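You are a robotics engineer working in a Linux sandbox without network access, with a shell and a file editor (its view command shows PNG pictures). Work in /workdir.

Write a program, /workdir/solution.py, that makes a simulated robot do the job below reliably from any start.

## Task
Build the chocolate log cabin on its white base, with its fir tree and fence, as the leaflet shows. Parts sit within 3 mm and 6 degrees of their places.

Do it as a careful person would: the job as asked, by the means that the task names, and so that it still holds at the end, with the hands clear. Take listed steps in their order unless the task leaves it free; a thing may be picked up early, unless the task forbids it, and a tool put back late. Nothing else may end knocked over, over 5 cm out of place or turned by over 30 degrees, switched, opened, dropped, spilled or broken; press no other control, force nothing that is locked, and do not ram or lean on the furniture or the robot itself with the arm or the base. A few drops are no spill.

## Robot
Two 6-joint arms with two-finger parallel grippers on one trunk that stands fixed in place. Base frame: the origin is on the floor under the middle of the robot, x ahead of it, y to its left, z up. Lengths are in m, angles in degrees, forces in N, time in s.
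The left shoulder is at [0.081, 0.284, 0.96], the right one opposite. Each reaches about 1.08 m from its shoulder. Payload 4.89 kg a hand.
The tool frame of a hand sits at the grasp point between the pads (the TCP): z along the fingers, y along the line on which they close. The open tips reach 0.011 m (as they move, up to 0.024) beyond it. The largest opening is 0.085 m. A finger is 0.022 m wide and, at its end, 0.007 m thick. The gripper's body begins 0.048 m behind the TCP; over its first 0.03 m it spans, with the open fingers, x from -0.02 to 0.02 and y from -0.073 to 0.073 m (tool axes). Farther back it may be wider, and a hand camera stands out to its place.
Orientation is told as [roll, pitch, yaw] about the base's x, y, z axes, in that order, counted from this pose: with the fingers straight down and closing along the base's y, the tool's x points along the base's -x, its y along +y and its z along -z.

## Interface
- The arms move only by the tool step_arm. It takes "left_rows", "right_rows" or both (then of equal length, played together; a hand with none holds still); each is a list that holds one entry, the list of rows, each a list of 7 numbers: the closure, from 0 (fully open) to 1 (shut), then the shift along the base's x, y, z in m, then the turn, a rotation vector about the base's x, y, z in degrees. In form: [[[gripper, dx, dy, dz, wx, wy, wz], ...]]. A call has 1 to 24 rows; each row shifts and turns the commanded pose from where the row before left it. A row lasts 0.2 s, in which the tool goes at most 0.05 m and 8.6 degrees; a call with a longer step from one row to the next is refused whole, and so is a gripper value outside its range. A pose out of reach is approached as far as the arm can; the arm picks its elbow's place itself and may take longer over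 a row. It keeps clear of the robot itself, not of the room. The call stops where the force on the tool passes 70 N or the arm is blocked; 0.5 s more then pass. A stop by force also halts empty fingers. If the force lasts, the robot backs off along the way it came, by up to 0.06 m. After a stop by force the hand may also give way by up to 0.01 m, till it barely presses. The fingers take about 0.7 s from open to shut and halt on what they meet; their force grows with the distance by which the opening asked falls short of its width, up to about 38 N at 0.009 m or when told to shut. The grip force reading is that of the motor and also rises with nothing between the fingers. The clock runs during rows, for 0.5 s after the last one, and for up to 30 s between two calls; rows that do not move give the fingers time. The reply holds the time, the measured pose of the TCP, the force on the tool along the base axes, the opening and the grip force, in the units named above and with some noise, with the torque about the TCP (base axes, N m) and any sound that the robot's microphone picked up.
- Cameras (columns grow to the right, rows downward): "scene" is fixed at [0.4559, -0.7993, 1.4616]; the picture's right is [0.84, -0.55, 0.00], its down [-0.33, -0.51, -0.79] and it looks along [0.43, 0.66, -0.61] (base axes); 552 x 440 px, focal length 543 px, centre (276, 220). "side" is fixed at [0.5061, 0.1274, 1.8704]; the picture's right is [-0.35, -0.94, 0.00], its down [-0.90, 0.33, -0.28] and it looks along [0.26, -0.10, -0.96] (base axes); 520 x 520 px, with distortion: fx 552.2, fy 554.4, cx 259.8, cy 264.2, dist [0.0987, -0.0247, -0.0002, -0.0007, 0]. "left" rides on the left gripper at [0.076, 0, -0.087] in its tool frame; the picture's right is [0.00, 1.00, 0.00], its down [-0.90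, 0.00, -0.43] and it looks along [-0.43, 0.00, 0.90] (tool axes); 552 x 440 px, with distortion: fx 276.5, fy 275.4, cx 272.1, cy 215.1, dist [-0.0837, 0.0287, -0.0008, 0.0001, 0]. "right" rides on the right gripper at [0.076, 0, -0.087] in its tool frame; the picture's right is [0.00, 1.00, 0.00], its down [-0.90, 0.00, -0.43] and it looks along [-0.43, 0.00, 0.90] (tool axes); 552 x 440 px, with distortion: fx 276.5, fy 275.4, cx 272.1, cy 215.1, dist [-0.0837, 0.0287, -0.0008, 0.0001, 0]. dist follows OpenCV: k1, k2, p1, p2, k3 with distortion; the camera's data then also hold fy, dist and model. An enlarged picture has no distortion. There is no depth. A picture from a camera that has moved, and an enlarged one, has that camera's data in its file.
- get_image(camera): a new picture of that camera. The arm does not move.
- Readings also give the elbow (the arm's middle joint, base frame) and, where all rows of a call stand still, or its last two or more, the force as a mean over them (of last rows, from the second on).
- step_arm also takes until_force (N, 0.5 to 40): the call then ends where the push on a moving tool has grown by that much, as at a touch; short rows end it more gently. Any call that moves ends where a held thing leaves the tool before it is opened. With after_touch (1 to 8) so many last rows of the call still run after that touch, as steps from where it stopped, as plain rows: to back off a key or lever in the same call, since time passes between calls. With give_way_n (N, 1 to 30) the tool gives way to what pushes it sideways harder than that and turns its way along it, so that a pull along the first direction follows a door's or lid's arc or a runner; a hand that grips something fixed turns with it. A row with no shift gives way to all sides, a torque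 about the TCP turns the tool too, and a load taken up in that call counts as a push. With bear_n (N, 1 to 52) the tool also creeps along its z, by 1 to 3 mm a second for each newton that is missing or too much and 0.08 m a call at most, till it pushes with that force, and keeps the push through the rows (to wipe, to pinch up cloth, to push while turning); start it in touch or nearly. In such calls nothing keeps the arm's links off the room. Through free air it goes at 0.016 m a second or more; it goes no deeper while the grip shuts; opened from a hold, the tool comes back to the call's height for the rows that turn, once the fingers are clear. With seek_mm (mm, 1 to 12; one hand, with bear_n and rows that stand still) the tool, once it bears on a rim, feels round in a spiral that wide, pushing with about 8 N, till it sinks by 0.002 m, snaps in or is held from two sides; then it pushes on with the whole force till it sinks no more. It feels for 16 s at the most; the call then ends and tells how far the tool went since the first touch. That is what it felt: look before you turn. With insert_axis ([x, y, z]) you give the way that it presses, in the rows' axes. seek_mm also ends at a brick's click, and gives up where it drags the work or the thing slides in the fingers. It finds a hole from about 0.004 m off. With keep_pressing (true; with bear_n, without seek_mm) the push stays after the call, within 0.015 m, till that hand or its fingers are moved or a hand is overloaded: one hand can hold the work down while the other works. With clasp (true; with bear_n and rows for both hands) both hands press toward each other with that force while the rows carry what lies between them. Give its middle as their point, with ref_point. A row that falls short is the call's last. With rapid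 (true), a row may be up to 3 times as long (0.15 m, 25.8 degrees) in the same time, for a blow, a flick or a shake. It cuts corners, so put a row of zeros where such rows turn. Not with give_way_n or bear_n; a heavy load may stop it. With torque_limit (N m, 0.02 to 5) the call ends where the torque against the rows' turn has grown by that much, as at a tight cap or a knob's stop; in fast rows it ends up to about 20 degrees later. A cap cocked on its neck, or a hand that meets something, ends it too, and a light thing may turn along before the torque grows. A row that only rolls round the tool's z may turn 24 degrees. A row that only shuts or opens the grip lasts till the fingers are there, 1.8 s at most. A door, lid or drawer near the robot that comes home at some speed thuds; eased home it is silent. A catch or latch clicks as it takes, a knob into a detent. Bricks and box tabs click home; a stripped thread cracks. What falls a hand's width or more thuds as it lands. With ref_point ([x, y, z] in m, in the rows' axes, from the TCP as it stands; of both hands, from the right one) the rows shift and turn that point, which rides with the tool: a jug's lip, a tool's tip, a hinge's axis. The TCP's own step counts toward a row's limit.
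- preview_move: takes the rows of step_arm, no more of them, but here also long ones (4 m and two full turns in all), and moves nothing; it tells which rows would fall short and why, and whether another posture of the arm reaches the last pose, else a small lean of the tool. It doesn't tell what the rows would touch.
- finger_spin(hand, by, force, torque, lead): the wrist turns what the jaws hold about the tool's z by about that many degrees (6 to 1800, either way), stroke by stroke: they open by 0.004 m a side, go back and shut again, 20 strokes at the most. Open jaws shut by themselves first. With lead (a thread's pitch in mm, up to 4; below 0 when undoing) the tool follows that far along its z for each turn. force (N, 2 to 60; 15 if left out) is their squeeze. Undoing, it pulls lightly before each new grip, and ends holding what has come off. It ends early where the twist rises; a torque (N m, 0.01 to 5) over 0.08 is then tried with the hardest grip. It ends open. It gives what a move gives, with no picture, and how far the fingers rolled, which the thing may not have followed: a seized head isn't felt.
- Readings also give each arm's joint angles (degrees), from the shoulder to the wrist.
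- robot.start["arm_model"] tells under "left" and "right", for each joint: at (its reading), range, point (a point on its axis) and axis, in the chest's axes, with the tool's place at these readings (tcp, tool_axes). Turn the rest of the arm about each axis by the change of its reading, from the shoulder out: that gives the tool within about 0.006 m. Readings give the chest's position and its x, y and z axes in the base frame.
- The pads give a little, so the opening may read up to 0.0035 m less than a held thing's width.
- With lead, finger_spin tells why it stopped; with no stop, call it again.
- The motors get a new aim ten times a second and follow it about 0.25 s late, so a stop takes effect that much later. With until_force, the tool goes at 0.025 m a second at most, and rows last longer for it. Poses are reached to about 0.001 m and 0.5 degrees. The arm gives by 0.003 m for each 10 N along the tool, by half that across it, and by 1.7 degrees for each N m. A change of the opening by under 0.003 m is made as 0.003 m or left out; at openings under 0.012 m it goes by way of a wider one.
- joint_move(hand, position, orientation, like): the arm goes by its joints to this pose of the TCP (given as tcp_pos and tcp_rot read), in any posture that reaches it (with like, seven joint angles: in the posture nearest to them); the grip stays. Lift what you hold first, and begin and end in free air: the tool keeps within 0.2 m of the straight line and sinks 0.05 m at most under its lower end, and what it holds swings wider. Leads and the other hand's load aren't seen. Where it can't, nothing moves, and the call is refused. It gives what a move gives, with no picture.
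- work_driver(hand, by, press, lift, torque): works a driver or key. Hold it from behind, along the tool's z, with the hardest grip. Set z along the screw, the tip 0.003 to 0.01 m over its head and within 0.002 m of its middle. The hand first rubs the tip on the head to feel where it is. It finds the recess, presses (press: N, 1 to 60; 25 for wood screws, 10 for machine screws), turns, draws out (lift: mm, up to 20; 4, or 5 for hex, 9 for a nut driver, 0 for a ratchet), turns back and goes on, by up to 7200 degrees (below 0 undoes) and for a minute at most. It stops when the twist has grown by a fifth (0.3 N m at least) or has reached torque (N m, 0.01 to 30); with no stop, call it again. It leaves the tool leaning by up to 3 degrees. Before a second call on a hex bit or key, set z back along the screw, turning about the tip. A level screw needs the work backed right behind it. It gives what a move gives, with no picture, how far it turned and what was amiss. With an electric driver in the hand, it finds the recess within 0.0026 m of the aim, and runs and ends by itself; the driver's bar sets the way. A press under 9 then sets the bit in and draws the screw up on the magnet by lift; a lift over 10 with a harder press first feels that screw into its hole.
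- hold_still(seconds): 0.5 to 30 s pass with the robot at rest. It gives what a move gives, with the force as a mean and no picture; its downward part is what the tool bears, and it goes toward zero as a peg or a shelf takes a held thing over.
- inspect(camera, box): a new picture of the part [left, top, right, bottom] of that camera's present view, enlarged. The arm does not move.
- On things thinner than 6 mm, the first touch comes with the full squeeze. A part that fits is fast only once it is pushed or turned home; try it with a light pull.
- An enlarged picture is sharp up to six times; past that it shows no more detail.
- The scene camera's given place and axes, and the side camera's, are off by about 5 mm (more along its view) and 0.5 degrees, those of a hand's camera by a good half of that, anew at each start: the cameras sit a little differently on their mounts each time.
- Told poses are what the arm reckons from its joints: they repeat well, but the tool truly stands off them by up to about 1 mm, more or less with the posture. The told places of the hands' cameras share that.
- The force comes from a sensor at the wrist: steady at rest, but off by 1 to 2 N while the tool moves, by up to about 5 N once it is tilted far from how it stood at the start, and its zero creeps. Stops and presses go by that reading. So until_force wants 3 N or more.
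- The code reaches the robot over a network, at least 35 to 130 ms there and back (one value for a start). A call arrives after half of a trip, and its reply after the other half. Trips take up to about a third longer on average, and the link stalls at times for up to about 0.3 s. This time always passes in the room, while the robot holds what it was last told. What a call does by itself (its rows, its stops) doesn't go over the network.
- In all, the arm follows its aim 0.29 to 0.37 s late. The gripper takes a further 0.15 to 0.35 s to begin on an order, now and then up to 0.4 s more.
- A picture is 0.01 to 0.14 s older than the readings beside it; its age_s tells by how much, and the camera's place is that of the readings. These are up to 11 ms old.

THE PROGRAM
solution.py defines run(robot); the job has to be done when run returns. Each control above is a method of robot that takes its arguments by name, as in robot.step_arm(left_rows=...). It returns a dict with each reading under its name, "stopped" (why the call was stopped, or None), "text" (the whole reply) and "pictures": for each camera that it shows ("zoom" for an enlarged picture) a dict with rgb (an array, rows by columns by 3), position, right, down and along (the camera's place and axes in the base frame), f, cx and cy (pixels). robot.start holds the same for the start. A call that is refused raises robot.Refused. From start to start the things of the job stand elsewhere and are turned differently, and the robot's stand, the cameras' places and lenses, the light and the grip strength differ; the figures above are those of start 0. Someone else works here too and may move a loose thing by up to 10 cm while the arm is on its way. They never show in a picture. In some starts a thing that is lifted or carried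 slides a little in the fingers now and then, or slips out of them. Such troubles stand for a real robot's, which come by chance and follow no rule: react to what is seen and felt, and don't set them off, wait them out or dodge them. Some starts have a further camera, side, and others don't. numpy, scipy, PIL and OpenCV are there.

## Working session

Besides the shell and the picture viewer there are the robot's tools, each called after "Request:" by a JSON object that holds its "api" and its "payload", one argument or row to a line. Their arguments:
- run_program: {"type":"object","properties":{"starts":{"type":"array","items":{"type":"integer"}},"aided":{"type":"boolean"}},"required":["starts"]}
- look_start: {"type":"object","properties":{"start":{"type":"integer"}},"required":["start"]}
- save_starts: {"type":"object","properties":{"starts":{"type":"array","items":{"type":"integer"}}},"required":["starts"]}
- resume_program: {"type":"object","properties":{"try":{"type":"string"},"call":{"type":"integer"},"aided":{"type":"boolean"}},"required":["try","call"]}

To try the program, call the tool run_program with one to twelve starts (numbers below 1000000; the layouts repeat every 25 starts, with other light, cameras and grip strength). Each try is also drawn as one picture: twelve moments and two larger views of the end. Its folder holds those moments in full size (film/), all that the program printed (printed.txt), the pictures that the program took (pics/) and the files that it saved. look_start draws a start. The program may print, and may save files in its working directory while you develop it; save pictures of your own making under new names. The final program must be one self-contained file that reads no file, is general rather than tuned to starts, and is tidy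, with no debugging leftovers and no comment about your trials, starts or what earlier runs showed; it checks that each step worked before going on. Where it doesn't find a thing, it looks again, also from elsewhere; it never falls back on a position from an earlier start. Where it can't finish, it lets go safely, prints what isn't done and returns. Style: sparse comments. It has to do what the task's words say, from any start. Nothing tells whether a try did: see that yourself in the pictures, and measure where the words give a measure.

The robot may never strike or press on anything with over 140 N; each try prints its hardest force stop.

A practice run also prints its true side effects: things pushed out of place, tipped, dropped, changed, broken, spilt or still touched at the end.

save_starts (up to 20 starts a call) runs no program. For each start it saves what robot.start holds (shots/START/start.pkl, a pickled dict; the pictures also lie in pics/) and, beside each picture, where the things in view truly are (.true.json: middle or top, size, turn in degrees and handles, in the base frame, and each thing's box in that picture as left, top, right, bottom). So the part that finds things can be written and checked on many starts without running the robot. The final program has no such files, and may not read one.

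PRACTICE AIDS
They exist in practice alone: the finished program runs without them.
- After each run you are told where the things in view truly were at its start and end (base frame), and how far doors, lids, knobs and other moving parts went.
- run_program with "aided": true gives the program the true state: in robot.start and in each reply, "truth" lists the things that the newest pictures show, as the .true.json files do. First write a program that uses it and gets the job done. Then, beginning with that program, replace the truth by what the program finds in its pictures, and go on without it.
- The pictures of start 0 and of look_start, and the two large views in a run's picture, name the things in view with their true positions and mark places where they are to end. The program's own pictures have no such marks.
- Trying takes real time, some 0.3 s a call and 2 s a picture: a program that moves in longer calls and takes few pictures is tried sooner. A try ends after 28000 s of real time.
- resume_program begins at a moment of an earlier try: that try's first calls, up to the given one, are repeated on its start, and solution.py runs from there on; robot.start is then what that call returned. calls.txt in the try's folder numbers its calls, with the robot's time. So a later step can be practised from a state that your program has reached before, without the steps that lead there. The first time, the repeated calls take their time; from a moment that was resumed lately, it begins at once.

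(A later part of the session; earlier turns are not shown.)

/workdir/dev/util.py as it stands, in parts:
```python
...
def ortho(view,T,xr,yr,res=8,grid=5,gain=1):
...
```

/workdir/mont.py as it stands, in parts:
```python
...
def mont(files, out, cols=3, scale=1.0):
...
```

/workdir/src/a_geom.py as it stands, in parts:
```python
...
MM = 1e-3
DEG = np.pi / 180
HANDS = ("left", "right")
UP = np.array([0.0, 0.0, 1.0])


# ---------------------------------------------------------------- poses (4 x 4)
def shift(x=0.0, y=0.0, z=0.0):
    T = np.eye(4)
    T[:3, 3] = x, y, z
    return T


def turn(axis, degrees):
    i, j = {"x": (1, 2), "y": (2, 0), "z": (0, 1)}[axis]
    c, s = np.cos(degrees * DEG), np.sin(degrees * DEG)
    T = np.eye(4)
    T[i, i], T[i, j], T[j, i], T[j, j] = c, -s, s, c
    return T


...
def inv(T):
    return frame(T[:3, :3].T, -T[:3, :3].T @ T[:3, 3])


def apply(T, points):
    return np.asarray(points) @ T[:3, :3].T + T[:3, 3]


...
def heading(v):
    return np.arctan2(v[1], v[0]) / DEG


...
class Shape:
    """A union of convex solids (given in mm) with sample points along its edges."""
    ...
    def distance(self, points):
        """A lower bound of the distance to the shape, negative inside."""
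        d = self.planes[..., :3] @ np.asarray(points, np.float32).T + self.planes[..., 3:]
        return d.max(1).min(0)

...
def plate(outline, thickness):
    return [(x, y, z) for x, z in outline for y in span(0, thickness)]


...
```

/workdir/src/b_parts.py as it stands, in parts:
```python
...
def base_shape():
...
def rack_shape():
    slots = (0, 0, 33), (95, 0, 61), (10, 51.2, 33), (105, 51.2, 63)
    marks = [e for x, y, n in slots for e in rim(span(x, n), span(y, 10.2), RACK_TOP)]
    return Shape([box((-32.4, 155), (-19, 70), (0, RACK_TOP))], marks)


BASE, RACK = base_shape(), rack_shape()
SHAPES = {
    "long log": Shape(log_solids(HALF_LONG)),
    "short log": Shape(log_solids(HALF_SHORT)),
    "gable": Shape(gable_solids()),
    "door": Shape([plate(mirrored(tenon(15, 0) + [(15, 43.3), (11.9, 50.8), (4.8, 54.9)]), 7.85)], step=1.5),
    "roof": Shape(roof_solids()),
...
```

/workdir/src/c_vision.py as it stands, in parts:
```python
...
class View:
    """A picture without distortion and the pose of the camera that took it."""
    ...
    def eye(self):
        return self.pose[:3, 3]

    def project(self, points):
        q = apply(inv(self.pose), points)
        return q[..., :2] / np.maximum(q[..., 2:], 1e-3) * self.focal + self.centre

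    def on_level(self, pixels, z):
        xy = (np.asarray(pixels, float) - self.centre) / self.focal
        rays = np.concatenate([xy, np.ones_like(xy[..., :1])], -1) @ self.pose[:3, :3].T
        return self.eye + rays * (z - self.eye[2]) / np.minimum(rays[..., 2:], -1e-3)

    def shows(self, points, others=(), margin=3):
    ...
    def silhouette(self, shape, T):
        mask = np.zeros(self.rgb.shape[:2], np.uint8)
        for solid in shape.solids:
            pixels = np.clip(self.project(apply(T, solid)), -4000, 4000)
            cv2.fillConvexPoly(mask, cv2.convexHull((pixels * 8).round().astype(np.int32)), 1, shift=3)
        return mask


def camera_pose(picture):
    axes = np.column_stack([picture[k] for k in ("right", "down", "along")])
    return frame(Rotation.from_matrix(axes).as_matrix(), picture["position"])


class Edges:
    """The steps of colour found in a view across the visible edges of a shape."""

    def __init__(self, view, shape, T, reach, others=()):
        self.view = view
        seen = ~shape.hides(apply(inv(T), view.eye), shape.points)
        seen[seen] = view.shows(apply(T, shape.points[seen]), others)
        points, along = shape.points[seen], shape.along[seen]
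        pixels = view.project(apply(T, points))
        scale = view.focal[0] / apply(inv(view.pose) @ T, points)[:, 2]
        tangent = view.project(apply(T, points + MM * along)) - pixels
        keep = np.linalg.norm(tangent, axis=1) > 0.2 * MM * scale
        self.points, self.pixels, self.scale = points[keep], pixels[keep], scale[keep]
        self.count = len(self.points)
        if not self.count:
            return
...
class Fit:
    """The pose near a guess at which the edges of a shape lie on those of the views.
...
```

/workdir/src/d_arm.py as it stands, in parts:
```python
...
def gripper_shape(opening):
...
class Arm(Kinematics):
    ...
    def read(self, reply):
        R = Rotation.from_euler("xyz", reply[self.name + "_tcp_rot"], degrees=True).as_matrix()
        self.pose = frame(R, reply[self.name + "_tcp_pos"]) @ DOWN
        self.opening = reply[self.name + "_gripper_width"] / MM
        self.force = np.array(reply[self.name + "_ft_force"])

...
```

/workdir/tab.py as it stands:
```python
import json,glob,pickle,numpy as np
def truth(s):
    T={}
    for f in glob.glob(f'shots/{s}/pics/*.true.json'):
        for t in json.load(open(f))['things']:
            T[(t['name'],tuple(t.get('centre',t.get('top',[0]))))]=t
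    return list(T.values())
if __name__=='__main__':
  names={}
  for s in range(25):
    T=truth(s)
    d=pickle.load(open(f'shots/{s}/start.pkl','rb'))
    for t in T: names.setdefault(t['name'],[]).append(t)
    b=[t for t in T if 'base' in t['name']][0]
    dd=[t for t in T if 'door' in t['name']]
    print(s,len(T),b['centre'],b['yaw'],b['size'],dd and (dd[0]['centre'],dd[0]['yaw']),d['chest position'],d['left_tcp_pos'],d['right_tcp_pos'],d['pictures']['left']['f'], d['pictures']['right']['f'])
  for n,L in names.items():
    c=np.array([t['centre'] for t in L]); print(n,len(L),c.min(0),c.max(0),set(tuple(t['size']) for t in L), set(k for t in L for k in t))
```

View /workdir/tmp/sv0.png

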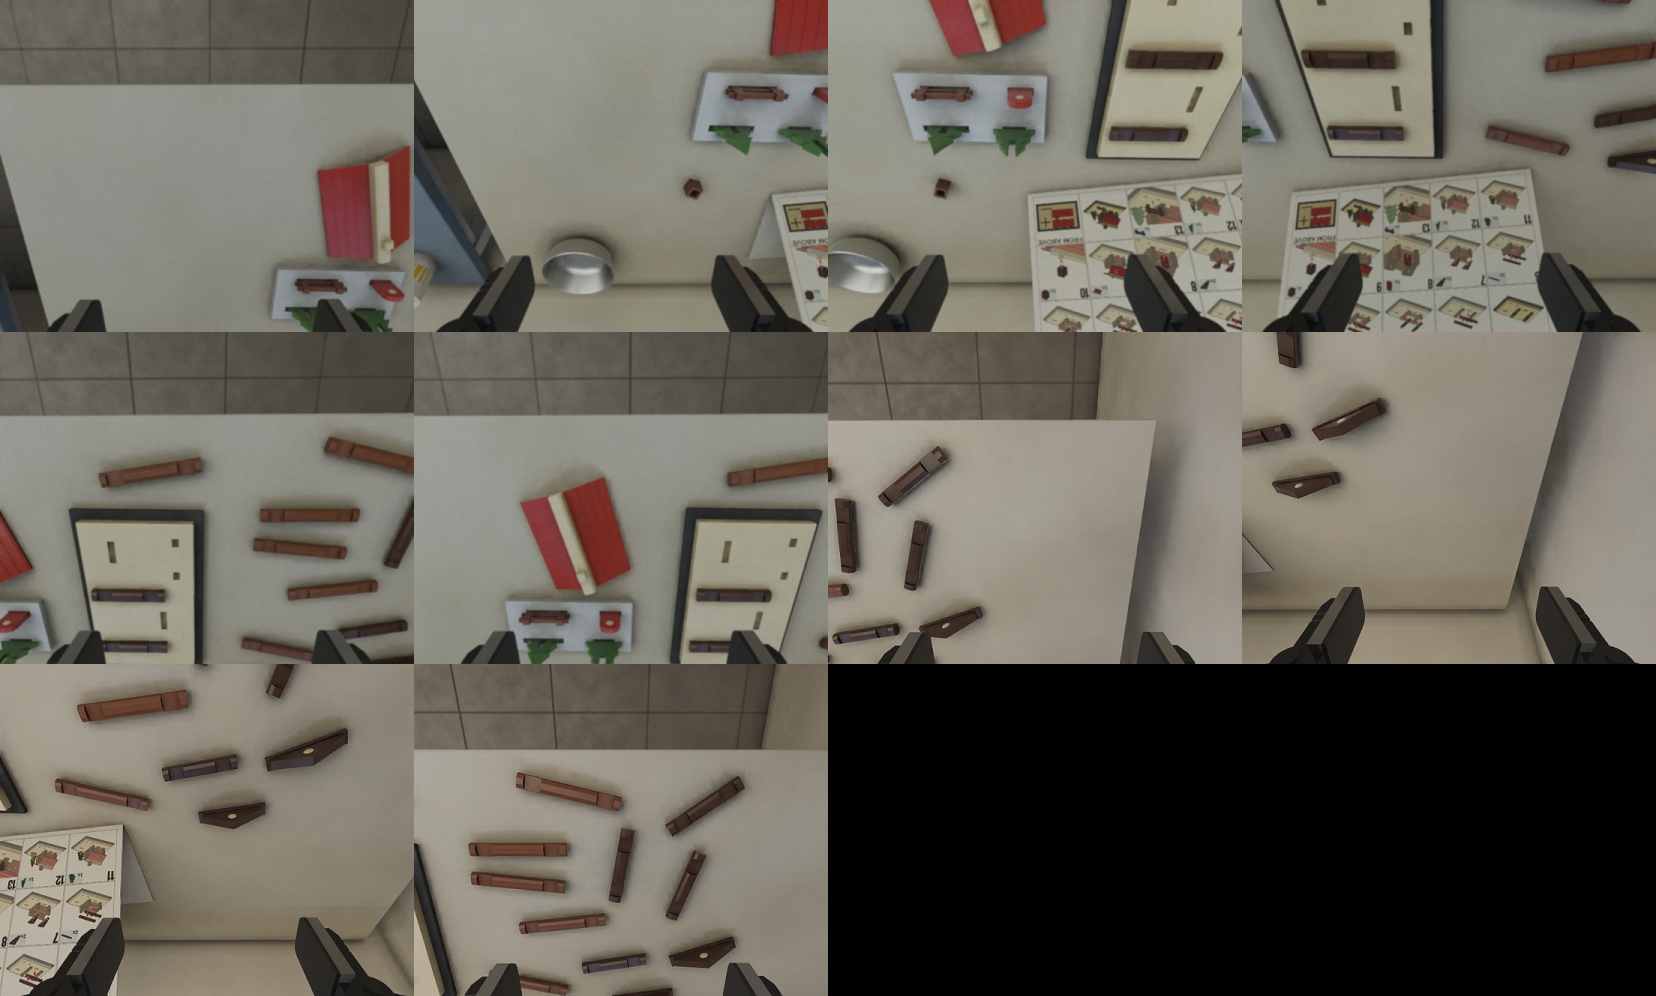

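```bash
cd /workdir && cat > t9.py <<'E'
from dev.util import *
def load(s):
    L=pickle.load(open(f'runs/007_start{s}/log.pkl','rb'))
    return [View(p,blockers=[(gripper_shape(85)[1],p['tool'])]) for p in L]
def mosaic(V,res=.003):
    X,Y=np.meshgrid(np.arange(1.35,.5,-res),np.arange(.85,-.9,-res),indexing='ij')
    P=np.stack([X,Y,0*X+.74],-1); out=np.zeros(X.shape+(3,),np.uint8); best=np.full(X.shape,9.)
    for v in V:
        uv=v.project(P).astype(np.float32)
        m=cv2.dilate(v.silhouette(*v.blockers[0]),np.ones((21,21)))
        ok=cv2.remap(1-m,uv[...,0],uv[...,1],cv2.INTER_NEAREST)>0
        d=np.linalg.norm(P[...,:2]-v.eye[:2],axis=-1); ok&=d<best
        out[ok]=cv2.remap(v.rgb[...,::-1].copy(),uv[...,0],uv[...,1],cv2.INTER_LINEAR)[ok]; best[ok]=d[ok]
    return out
if __name__=='__main__':
    mont([mosaic(load(s)) for s in (0,1,2,3,4,5,8,9,11,18,20,23)],'tmp/mos.png',3,1)
E
python3 t9.py
```

```text
(no output)
```

View /workdir/tmp/mos.png

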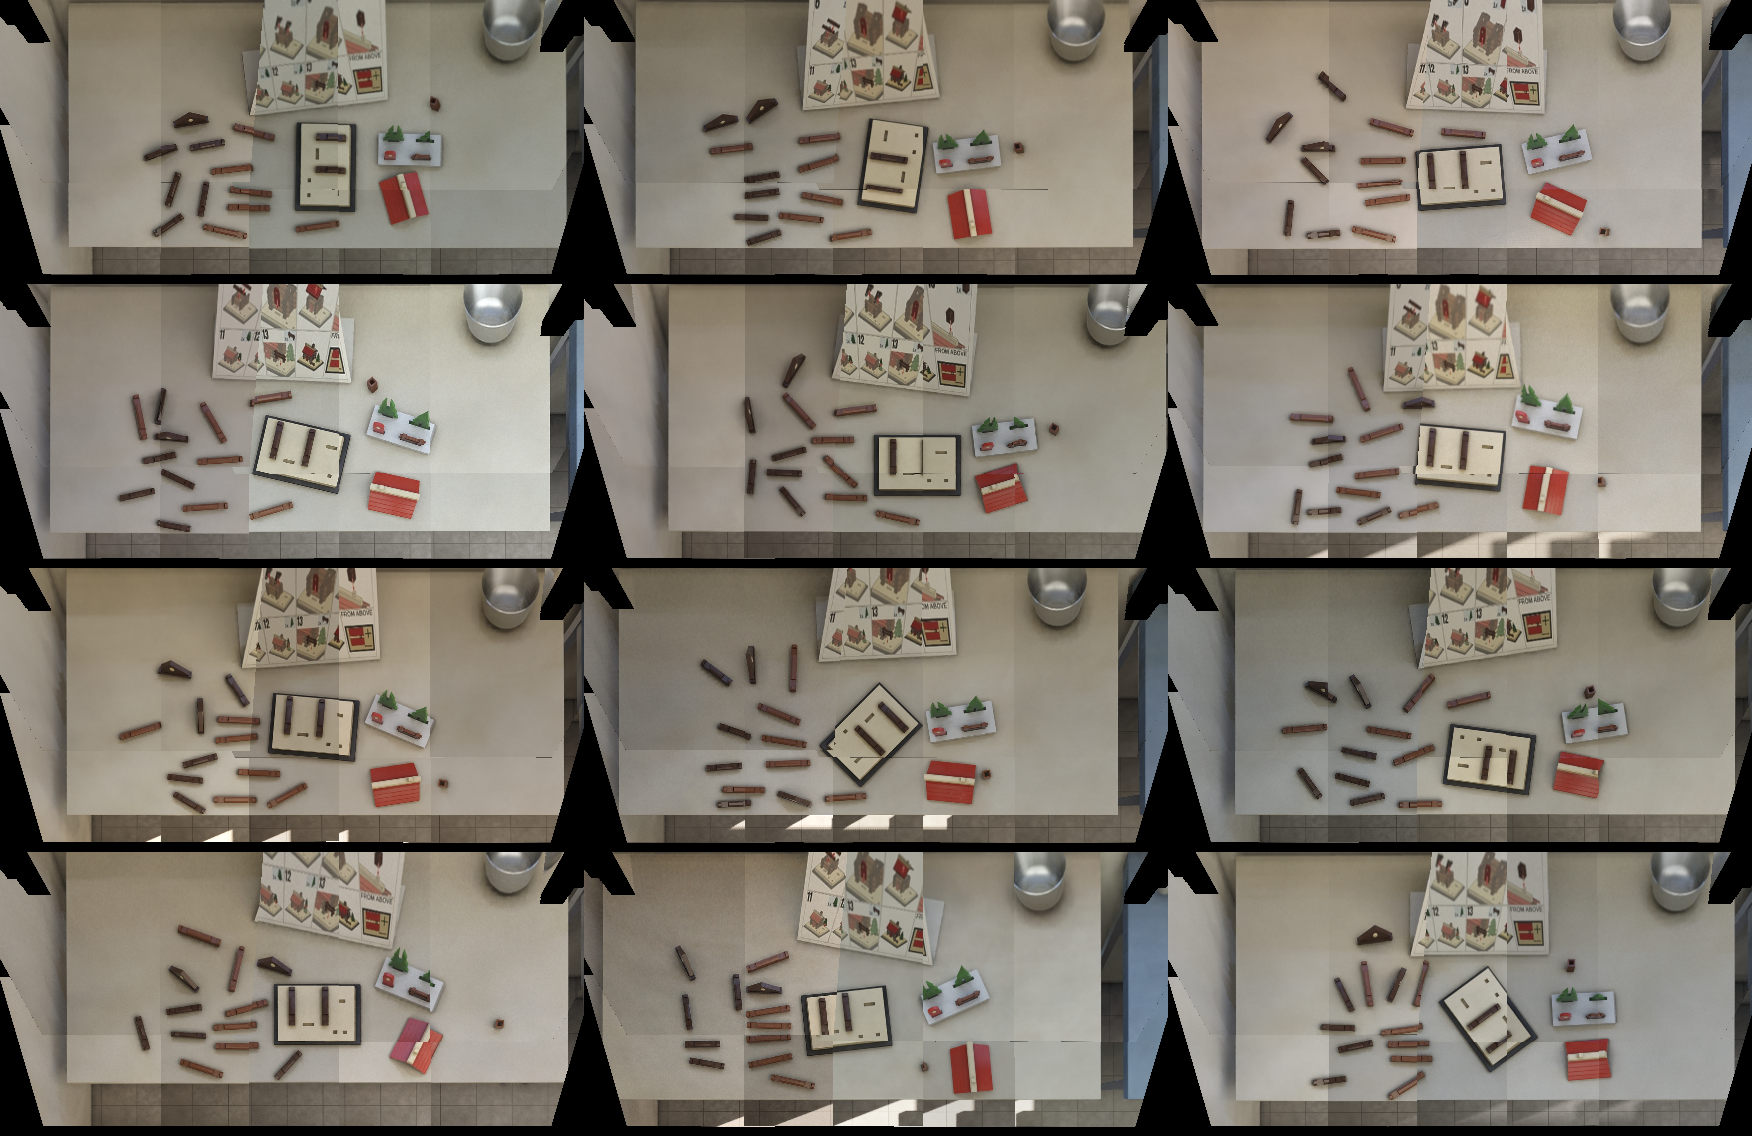

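```bash
cd /workdir && cat > t10.py <<'E'
from t9 import *
V=load(0)
st=pickle.load(open('shots/0/start.pkl','rb'))
ims=[st['pictures']['scene']['rgb'],V[3].rgb,V[8].rgb]
mont([i[...,::-1].copy() for i in ims],'tmp/a.png',3,1.2)
for s in range(25):
    st=pickle.load(open(f'shots/{s}/start.pkl','rb')); p=st['pictures']['scene']; print(s,np.round(p['position'],2),np.round(p['along'],2),round(p['f']),'side' in st['pictures'] and np.round(st['pictures']['side']['position'],2),st['chest position'])
E
python3 t10.py
```

```text
0 [ 0.46 -0.8   1.46] [ 0.43  0.66 -0.61] 543 [0.51 0.13 1.87] [0.0, -0.0002, 0.96]
1 [ 1.23 -0.55  1.58] [-0.39  0.53 -0.75] 403 [0.56 0.19 1.88] [-0.0, -0.0001, 0.9599]
2 [ 1.02 -0.77  1.97] [-0.14  0.56 -0.82] 551 [ 0.54 -0.21  1.87] [-0.0001, -0.0001, 0.96]
3 [0.5  0.63 1.65] [ 0.27 -0.49 -0.83] 476 [ 0.59 -0.34  1.81] [-0.0001, -0.0001, 0.9599]
4 [ 0.42 -0.79  1.54] [ 0.44  0.61 -0.66] 528 [ 0.53 -0.03  1.9 ] [-0.0001, 0.0, 0.9598]
5 [ 1.07 -0.66  1.6 ] [-0.26  0.62 -0.74] 418 [0.12 0.76 1.13] [0.0001, 0.0001, 0.96]
6 [ 0.35 -0.74  1.46] [ 0.51  0.61 -0.61] 530 [ 0.57 -0.17  1.87] [0.0001, -0.0001, 0.9598]
7 [ 0.33 -0.87  2.  ] [ 0.25  0.52 -0.82] 570 [ 0.53 -0.2   1.92] [0.0002, -0.0, 0.9602]
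8 [ 1.18 -0.63  1.55] [-0.38  0.58 -0.72] 456 [0.44 0.13 1.83] [-0.0, -0.0001, 0.96]
9 [ 0.57 -0.66  1.54] [ 0.27  0.65 -0.71] 451 [0.4  0.23 1.82] [-0.0001, -0.0, 0.96]
10 [1.25 0.62 1.54] [-0.47 -0.5  -0.73] 460 [ 0.64 -0.3   1.81] [0.0001, 0.0001, 0.9599]
11 [ 0.53 -0.6   1.66] [ 0.31  0.51 -0.8 ] 454 [0.43 0.03 1.85] [-0.0001, 0.0002, 0.9601]
12 [ 0.53 -0.57  1.69] [ 0.2   0.49 -0.85] 370 [0.52 0.2  1.84] [0.0, 0.0, 0.9598]
13 [ 1.27 -0.94  1.77] [-0.35  0.64 -0.68] 602 [ 0.55 -0.07  1.87] [0.0001, 0.0, 0.9601]
14 [0.61 0.6  1.67] [ 0.21 -0.45 -0.87] 450 [ 0.52 -0.19  1.85] [-0.0001, 0.0001, 0.96]
15 [0.53 0.56 1.67] [ 0.32 -0.44 -0.84] 422 [ 0.5  -0.22  1.9 ] [0.0, 0.0001, 0.9601]
16 [ 0.97 -0.53  1.66] [-0.18  0.54 -0.82] 407 [0.56 0.34 1.86] [-0.0001, -0.0001, 0.9602]
17 [ 0.29 -0.59  1.76] [ 0.41  0.45 -0.8 ] 476 [0.5  0.04 1.95] [-0.0001, -0.0001, 0.9601]
18 [0.53 0.57 1.64] [ 0.31 -0.48 -0.82] 466 [ 0.6  -0.15  1.93] [0.0, -0.0001, 0.9601]
19 [ 0.5  -0.6   1.67] [ 0.2   0.55 -0.81] 393 [0.97 0.04 1.89] [0.0001, 0.0001, 0.9599]
20 [0.54 0.7  1.67] [ 0.3  -0.43 -0.85] 412 [ 0.56 -0.09  1.86] [0.0001, -0.0, 0.9599]
21 [0.5  0.49 1.66] [ 0.32 -0.41 -0.85] 410 [ 0.57 -0.3   1.84] [-0.0001, 0.0002, 0.96]
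22 [ 0.6  -0.63  1.65] [ 0.15  0.58 -0.8 ] 418 [0.29 0.08 2.14] [-0.0, -0.0, 0.96]
23 [ 0.38 -0.68  1.97] [ 0.29  0.48 -0.83] 585 [ 0.95 -0.02  1.87] [-0.0001, 0.0001, 0.9599]
24 [ 1.1  -0.51  1.62] [-0.27  0.53 -0.8 ] 409 [ 0.66 -0.15  1.85] [-0.0001, 0.0001, 0.9602]
```

View /workdir/tmp/a.png

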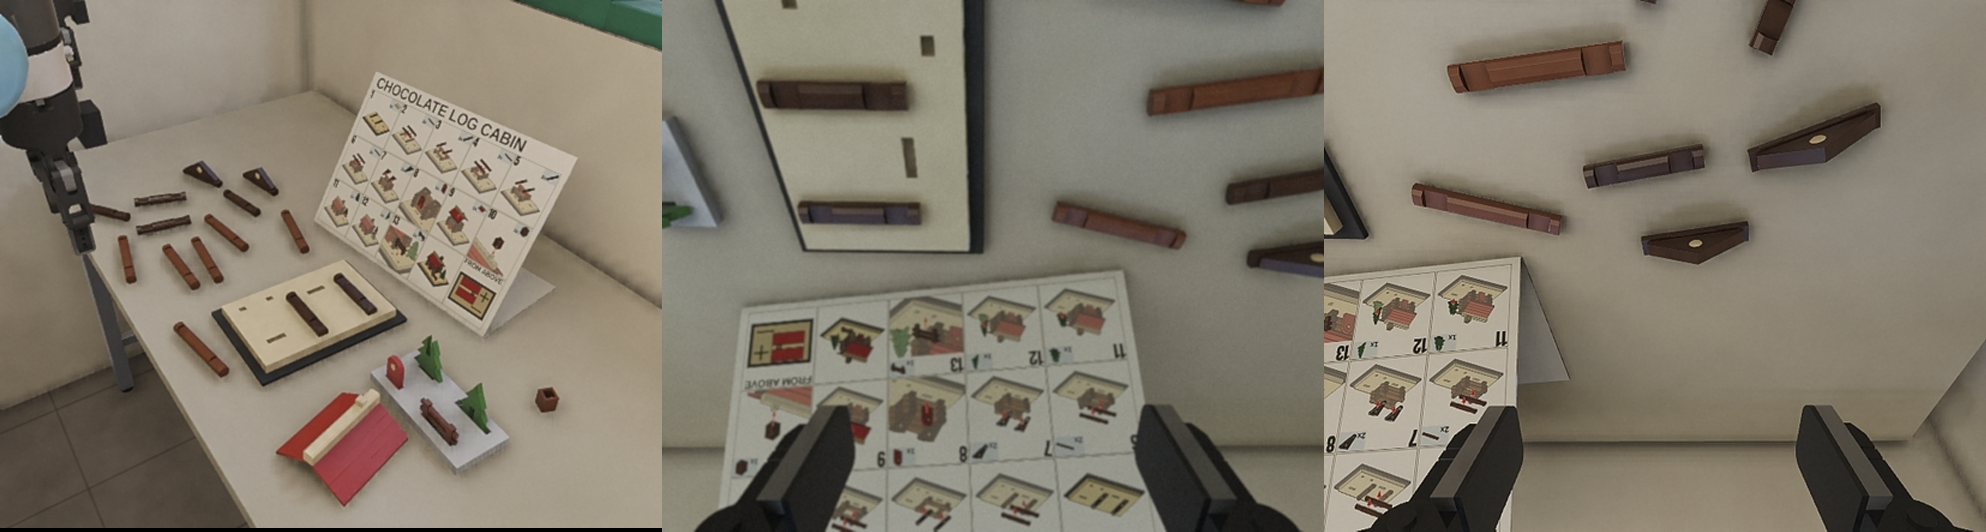

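```bash
cd /workdir && cat > t10.py <<'E'
from t9 import *
V=load(0)
st=pickle.load(open('shots/0/start.pkl','rb')); S=View(st['pictures']['scene'])
a=V[3].on_level(np.array([[741-662,308],[1122-662,270]])/1.2,.742); print(a*1000,np.linalg.norm(a[0]-a[1]))
print(V[8].on_level(np.array([[1521-1324,257],[1568-1324,380]])/1.2,.742)*1000)
T=shift(*a.mean(0)[:2],.74)@turn('z',heading(a[1]-a[0])-90)
def r(x): return (S.project(apply(shift(x[2],x[3])@T,[[x[0],.21,x[1]],[x[0],-.21,x[1]],[0,.21,0],[0,-.21,0]]))-np.array([[375,72],[577,158],[314,219],[482,336]])/1.2).ravel()
x=least_squares(r,[.1,.27,0,0]); print(x.x*1000,x.fun,np.hypot(*x.x[:2]),heading(x.x))
def build(W,L,ang,cw,ch,b,z0):
    c,s=np.cos(ang*DEG),np.sin(ang*DEG)
    f=lambda u,y:(u*c,y,u*s+z0)
    marks=[(f(b+k*ch,-2.5*cw),f(b+k*ch,2.5*cw)) for k in range(4)]+[(f(b,(k-2.5)*cw),f(b+3*ch,(k-2.5)*cw)) for k in range(6)]
    return Shape([plate([(0,z0),(L*c,L*s+z0),(L*c+2,L*s+z0-1),(2,z0-1)],W)],marks,step=6)
ang=heading(x.x)
Tl=T@turn('y',-ang)@turn('z',-90)
mont([ortho(v,Tl,(-230,230),(-20,320),2,10) for v in (V[3],V[2],S,V[8])],'tmp/a.png',2)
E
python3 t10.py
```

```text
[[1054.1  -314.13  742.  ]
 [1002.9   106.65  742.  ]] 0.4238809342293046
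[[1005.78  103.9   742.  ]
 [1194.98  124.2   742.  ]]
[150.93 266.81  13.43  11.94] [ 1.67  1.   -2.04 -1.31  1.32  2.84 -0.27 -0.38] 0.3065407581879568 60.504040085976165
```

View /workdir/tmp/a.png

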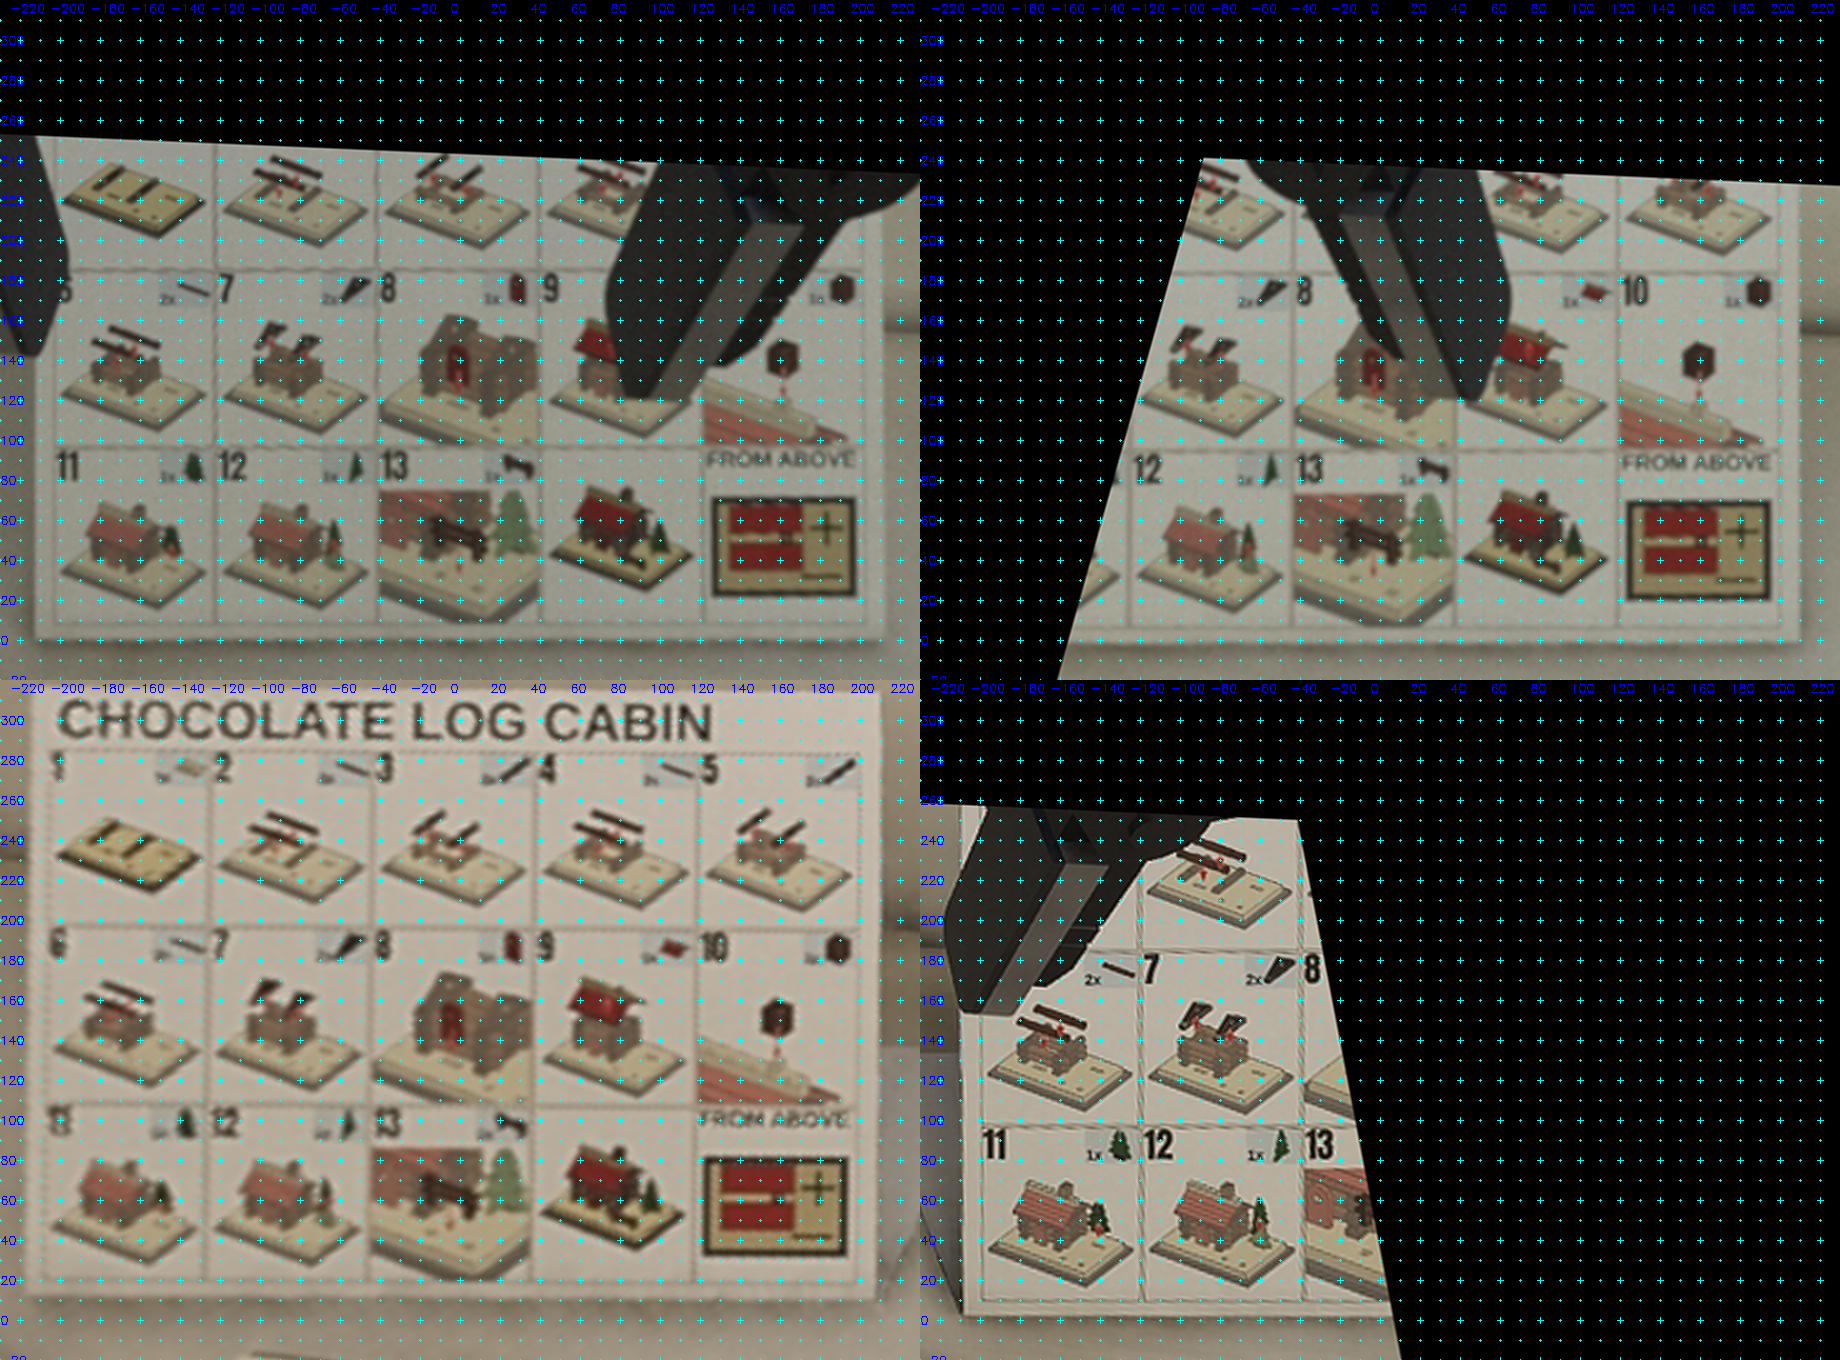

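```bash
cd /workdir && python3 - <<'E'
import re
p='src/b_parts.py'; s=open(p).read()
s=s.replace('''BASE, RACK = base_shape(), rack_shape()
''','''BASE, RACK = base_shape(), rack_shape()
LEAFLET = Shape([plate([(0, 0), (0, 3), (154, 269), (190, 0)], 424)], step=8)
''')
open(p,'w').write(s)
p='src/c_vision.py'; s=open(p).read()
s=s.replace('''        return mask


def camera_pose''','''        return mask

    def scale(self, point):
        return self.focal[0] / max(apply(inv(self.pose), point)[2], 0.05)

    def free(self, others=()):
        """The pixels that neither the hand nor one of the other things covers."""
        covered = np.zeros(self.rgb.shape[:2], np.uint8)
        for shape, T in [*self.blockers, *others]:
            covered |= self.silhouette(shape, T)
        return cv2.dilate(covered, np.ones((7, 7))) == 0

    @functools.cached_property
    def darkness(self):
        """From 0 for the table's own colour to 1 for chocolate of any colour."""
        small = cv2.medianBlur(cv2.resize(self.rgb, None, fx=0.25, fy=0.25, interpolation=cv2.INTER_AREA), 5)
        n = int(0.1 * self.scale(self.on_level(self.size / 2, TABLE)) / 4) | 1
        ground = cv2.morphologyEx(small, cv2.MORPH_CLOSE, np.ones((n, n)))
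        ratio = (self.smooth + 1) / (cv2.resize(ground, tuple(self.size)) + np.float32(1))
        return np.clip((0.8 - ratio.min(2)) / 0.22, 0, 1)


def camera_pose''')
s+='''

class Darkness:
    """A grid over the table that tells how dark each spot looks in the views."""

    def __init__(self, views, low, high, cell):
        self.low, self.cell = np.array(low), cell
        self.size = np.ceil((np.array(high) - low) / cell).astype(int)
        self.layers = {}
        self.sources = [(v, np.dstack([v.darkness * v.free(), v.free()])) for v in views]

    def layer(self, k):
        if k not in self.layers:
            total = np.zeros((*self.size[:2], 2), np.float32)
            for view, source in self.sources:
                P = (inv(view.pose) @ shift(*self.low + [0, 0, k * self.cell]))[:3]
                K = np.vstack([np.column_stack([np.diag(view.focal), view.centre]), UP])
                H = K @ np.column_stack([P[:, 1] * self.cell, P[:, 0] * self.cell, P[:, 3]])
                total += cv2.warpPerspective(source, H, total.shape[1::-1], flags=cv2.WARP_INVERSE_MAP | 1)
            self.layers[k] = total[..., 0] / np.maximum(total[..., 1], 0.5)
        return self.layers[k]

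    def matches(self, dark, light, poses, count):
        """The poses, shifted over the table, that best put the `dark` and `light` points on such spots."""
        points = np.vstack([dark, light])
        weights = np.r_[np.full(len(dark), 1 / len(dark)), np.full(len(light), -1 / len(light))]
        best = np.full(self.size[:2], -1.0)
        which = np.zeros(self.size[:2], int)
        for n, T in enumerate(poses):
            spots = apply(T, points)
            levels = np.round((spots[:, 2] - self.low[2]) / self.cell).astype(int)
            steps = np.round((spots - spots[0]) / self.cell).astype(int) @ [self.size[1], 1, 0]
            cells = np.flatnonzero(self.layer(levels[0]) > 0.45)
            score = sum(w * self.layer(k).take(cells + step, mode="clip") for w, k, step in zip(weights, levels, steps))
            better = score > best.flat[cells]
            best.flat[cells[better]], which.flat[cells[better]] = score[better], n
        found, apart = [], round(0.01 / self.cell)
        while len(found) < count and best.max() > 0.25:
            i, j = np.unravel_index(best.argmax(), best.shape)
            T = poses[which[i, j]]
            found.append(shift(*self.low[:2] + np.array([i, j]) * self.cell - apply(T, dark[0])[:2]) @ T)
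            SC.append(best.max())
            best[max(i - apart, 0):i + apart + 1, max(j - apart, 0):j + apart + 1] = -1
        return found


SC=[]
def probes(solids, shape):
    """Points inside the solids, the most central first, and points just around the shape."""
    rng = np.random.default_rng(0)
    points = rng.uniform(shape.corners.min(0) - 8 * MM, shape.corners.max(0) + 8 * MM, (20000, 3))
    inside = points[shape.distance(points) < -2 * MM][:60]
    outside = points[abs(shape.distance(points) - 6 * MM) < 1.5 * MM][:90]
    return inside[np.argsort(np.linalg.norm(inside - shape.middle, axis=1))], outside


def contrast(views, shape, T, others=()):
    """How much darker the views are inside the shape's outline than around it."""
    inner, outer = [[0.0]], [[0.0]]
    for view in views:
        inside = view.silhouette(shape, T)
        if inside.any():
            away = cv2.distanceTransform(1 - inside, cv2.DIST_L2, 3) / view.scale(T[:3, 3])
            inner.append(view.darkness[(inside > 0) & view.free()])
            outer.append(view.darkness[(abs(away - 4 * MM) < 2 * MM) & view.free(others)])
    return np.concatenate(inner).mean() - np.concatenate(outer).mean()

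'''
open(p,'w').write(s)
p='src/a_geom.py'; s=open(p).read()
s=s.replace('UP = np.array([0.0, 0.0, 1.0])\n','UP = np.array([0.0, 0.0, 1.0])\nTABLE = 0.74\n')
open(p,'w').write(s)
E
cat > t11.py <<'E'
from t9 import *
ims=[]
for s,k in ((0,2),(3,3),(9,5),(20,9),(5,8),(18,5)):
    v=load(s)[k]; ims+=[v.rgb[...,::-1].copy(),np.dstack([(v.darkness*255).astype(np.uint8)]*2+[(~v.free()*255).astype(np.uint8)])]
mont(ims,'tmp/a.png',4,.7)
E
python3 t11.py
```

```text
(no output)
```

View /workdir/tmp/a.png

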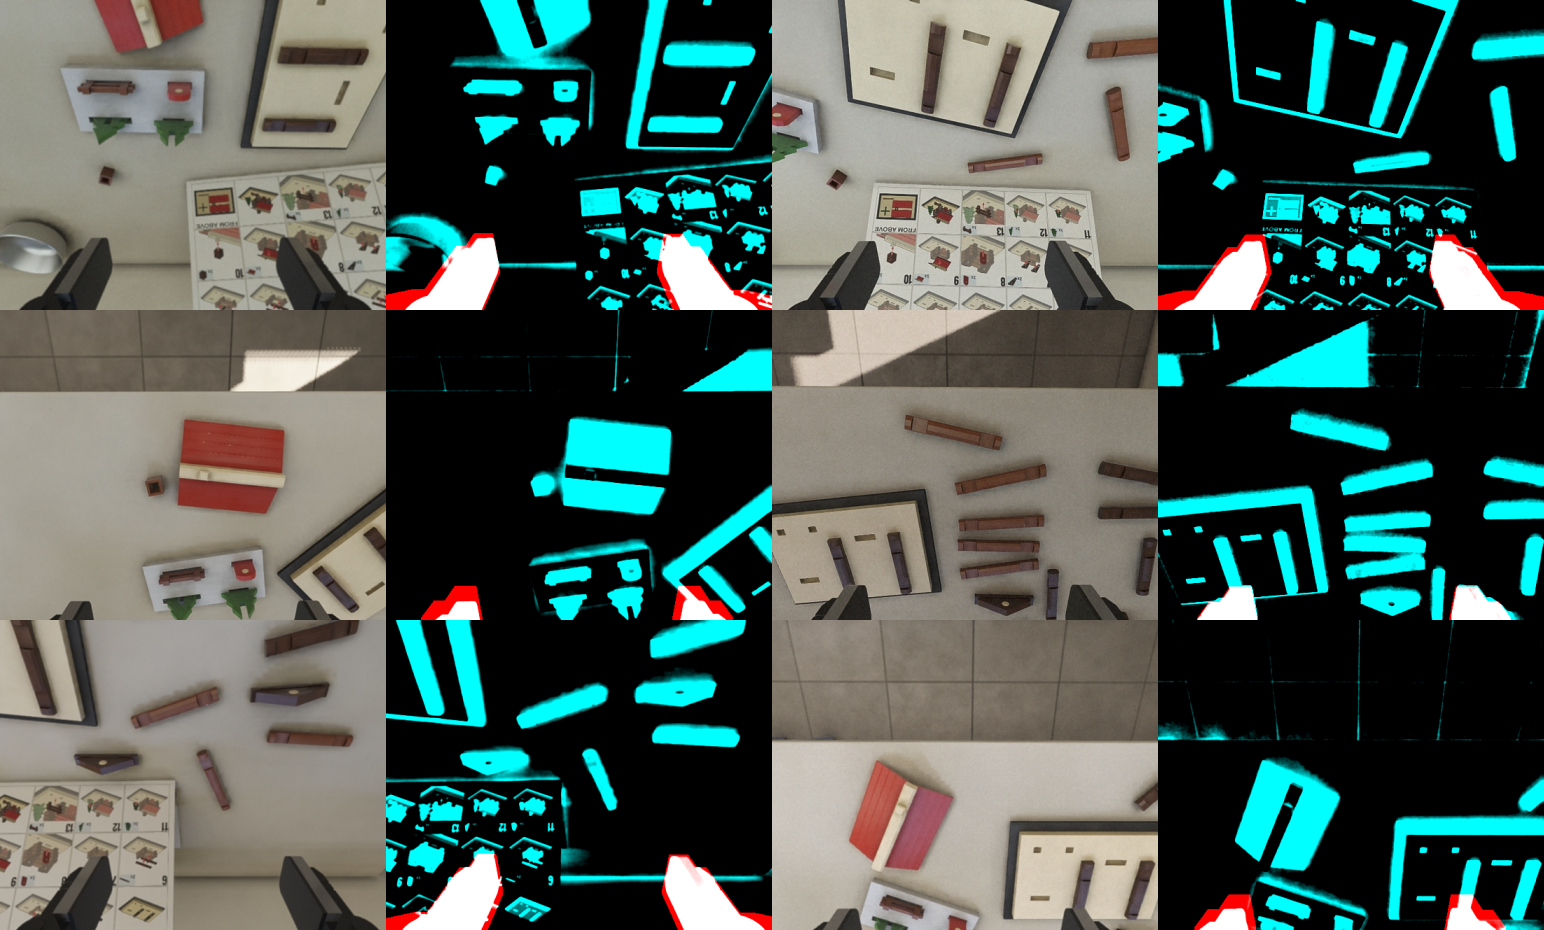

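```bash
cd /workdir && cat >> t9.py <<'E'
from tab import truth
NAMES={'long chocolate log':('long log',8.9),'short chocolate log':('short log',8.9),'chocolate gable':('gable',8.9),'chocolate roof':('roof',0),'chocolate chimney':('chimney',13),'chocolate door piece':('door',6),'showpiece base':('base',0)}
def true_parts(s):
    out=[]
    for t in truth(s):
        k,z=NAMES[t['name']]; out.append((k,shift(*t['centre'][:2],TABLE+z*MM)@turn('z',t['yaw'])))
    return out
E
cat > t11.py <<'E'
from t9 import *
print([ (t['name'],t['yaw'],t['size']) for t in truth(0)][:20:2])
I={};O=[]
for s in (0,2,3,5,9,11,20):
    V=load(s); P=[(k,T) for k,T in true_parts(s) if k not in('base','door','roof')]
    for v in V:
        small = cv2.medianBlur(cv2.resize(v.rgb, None, fx=0.25, fy=0.25, interpolation=cv2.INTER_AREA), 5)
        n = int(0.1 * v.scale(v.on_level(v.size / 2, TABLE)) / 4) | 1
        ground = cv2.morphologyEx(small, cv2.MORPH_CLOSE, np.ones((n, n)))
        ratio = (v.smooth + 1) / (cv2.resize(ground, tuple(v.size)) + np.float32(1))
        for k,T in P:
            if not v.shows(apply(T,SHAPES[k].corners)).all(): continue
            f=Fit([v],SHAPES[k],T,(5,5,1,.5,.5,3),6*MM)
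            if f.score<.35: continue
            m=v.silhouette(SHAPES[k],f.pose); away=cv2.distanceTransform(1-m,cv2.DIST_L2,3)/v.scale(T[:3,3])
            I.setdefault(k,[]).append(ratio[cv2.erode(m,np.ones((3,3)))>0]); O.append(ratio[abs(away-.004)<.002])
def q(r):
    r=np.vstack(r); lo=r.min(1); ch=1-lo/r.max(1)
    return [np.percentile(x,[1,5,25,50,75,95,99]) for x in (lo,ch,lo-.5*ch)]
for k in I: print(k,*q(I[k]))
print('out',*q(O))
E
python3 t11.py
```

```text
[('showpiece base', 179.0, [0.26, 0.18, 0.039]), ('long chocolate log', 90.0, [0.129, 0.018, 0.018]), ('short chocolate log', 169.0, [0.103, 0.018, 0.018]), ('long chocolate log', -83.0, [0.129, 0.018, 0.018]), ('short chocolate log', -18.0, [0.103, 0.018, 0.018]), ('long chocolate log', -104.0, [0.129, 0.018, 0.018]), ('chocolate gable', -81.0, [0.103, 0.018, 0.046]), ('chocolate chimney', -112.0, [0.021, 0.021, 0.026])]
chimney [0.09 0.15 0.23 0.32 0.42 0.54 0.59] [0.11 0.17 0.26 0.34 0.42 0.49 0.56] [-0.18 -0.07  0.04  0.15  0.27  0.42  0.51]
long log [0.2  0.25 0.32 0.38 0.46 0.55 0.61] [0.14 0.2  0.3  0.38 0.45 0.52 0.56] [-0.06 -0.    0.1   0.19  0.3   0.43  0.53]
short log [0.15 0.21 0.26 0.3  0.37 0.52 0.63] [0.07 0.11 0.18 0.26 0.31 0.38 0.43] [-0.05  0.03  0.11  0.18  0.28  0.45  0.57]
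gable [0.14 0.18 0.25 0.3  0.38 0.59 0.73] [0.06 0.1  0.18 0.24 0.3  0.36 0.42] [-0.07  0.01  0.11  0.18  0.29  0.53  0.67]
out [0.48 0.56 0.67 0.78 0.88 0.96 0.99] [0.   0.01 0.01 0.03 0.1  0.16 0.19] [0.42 0.49 0.62 0.77 0.87 0.95 0.98]
```

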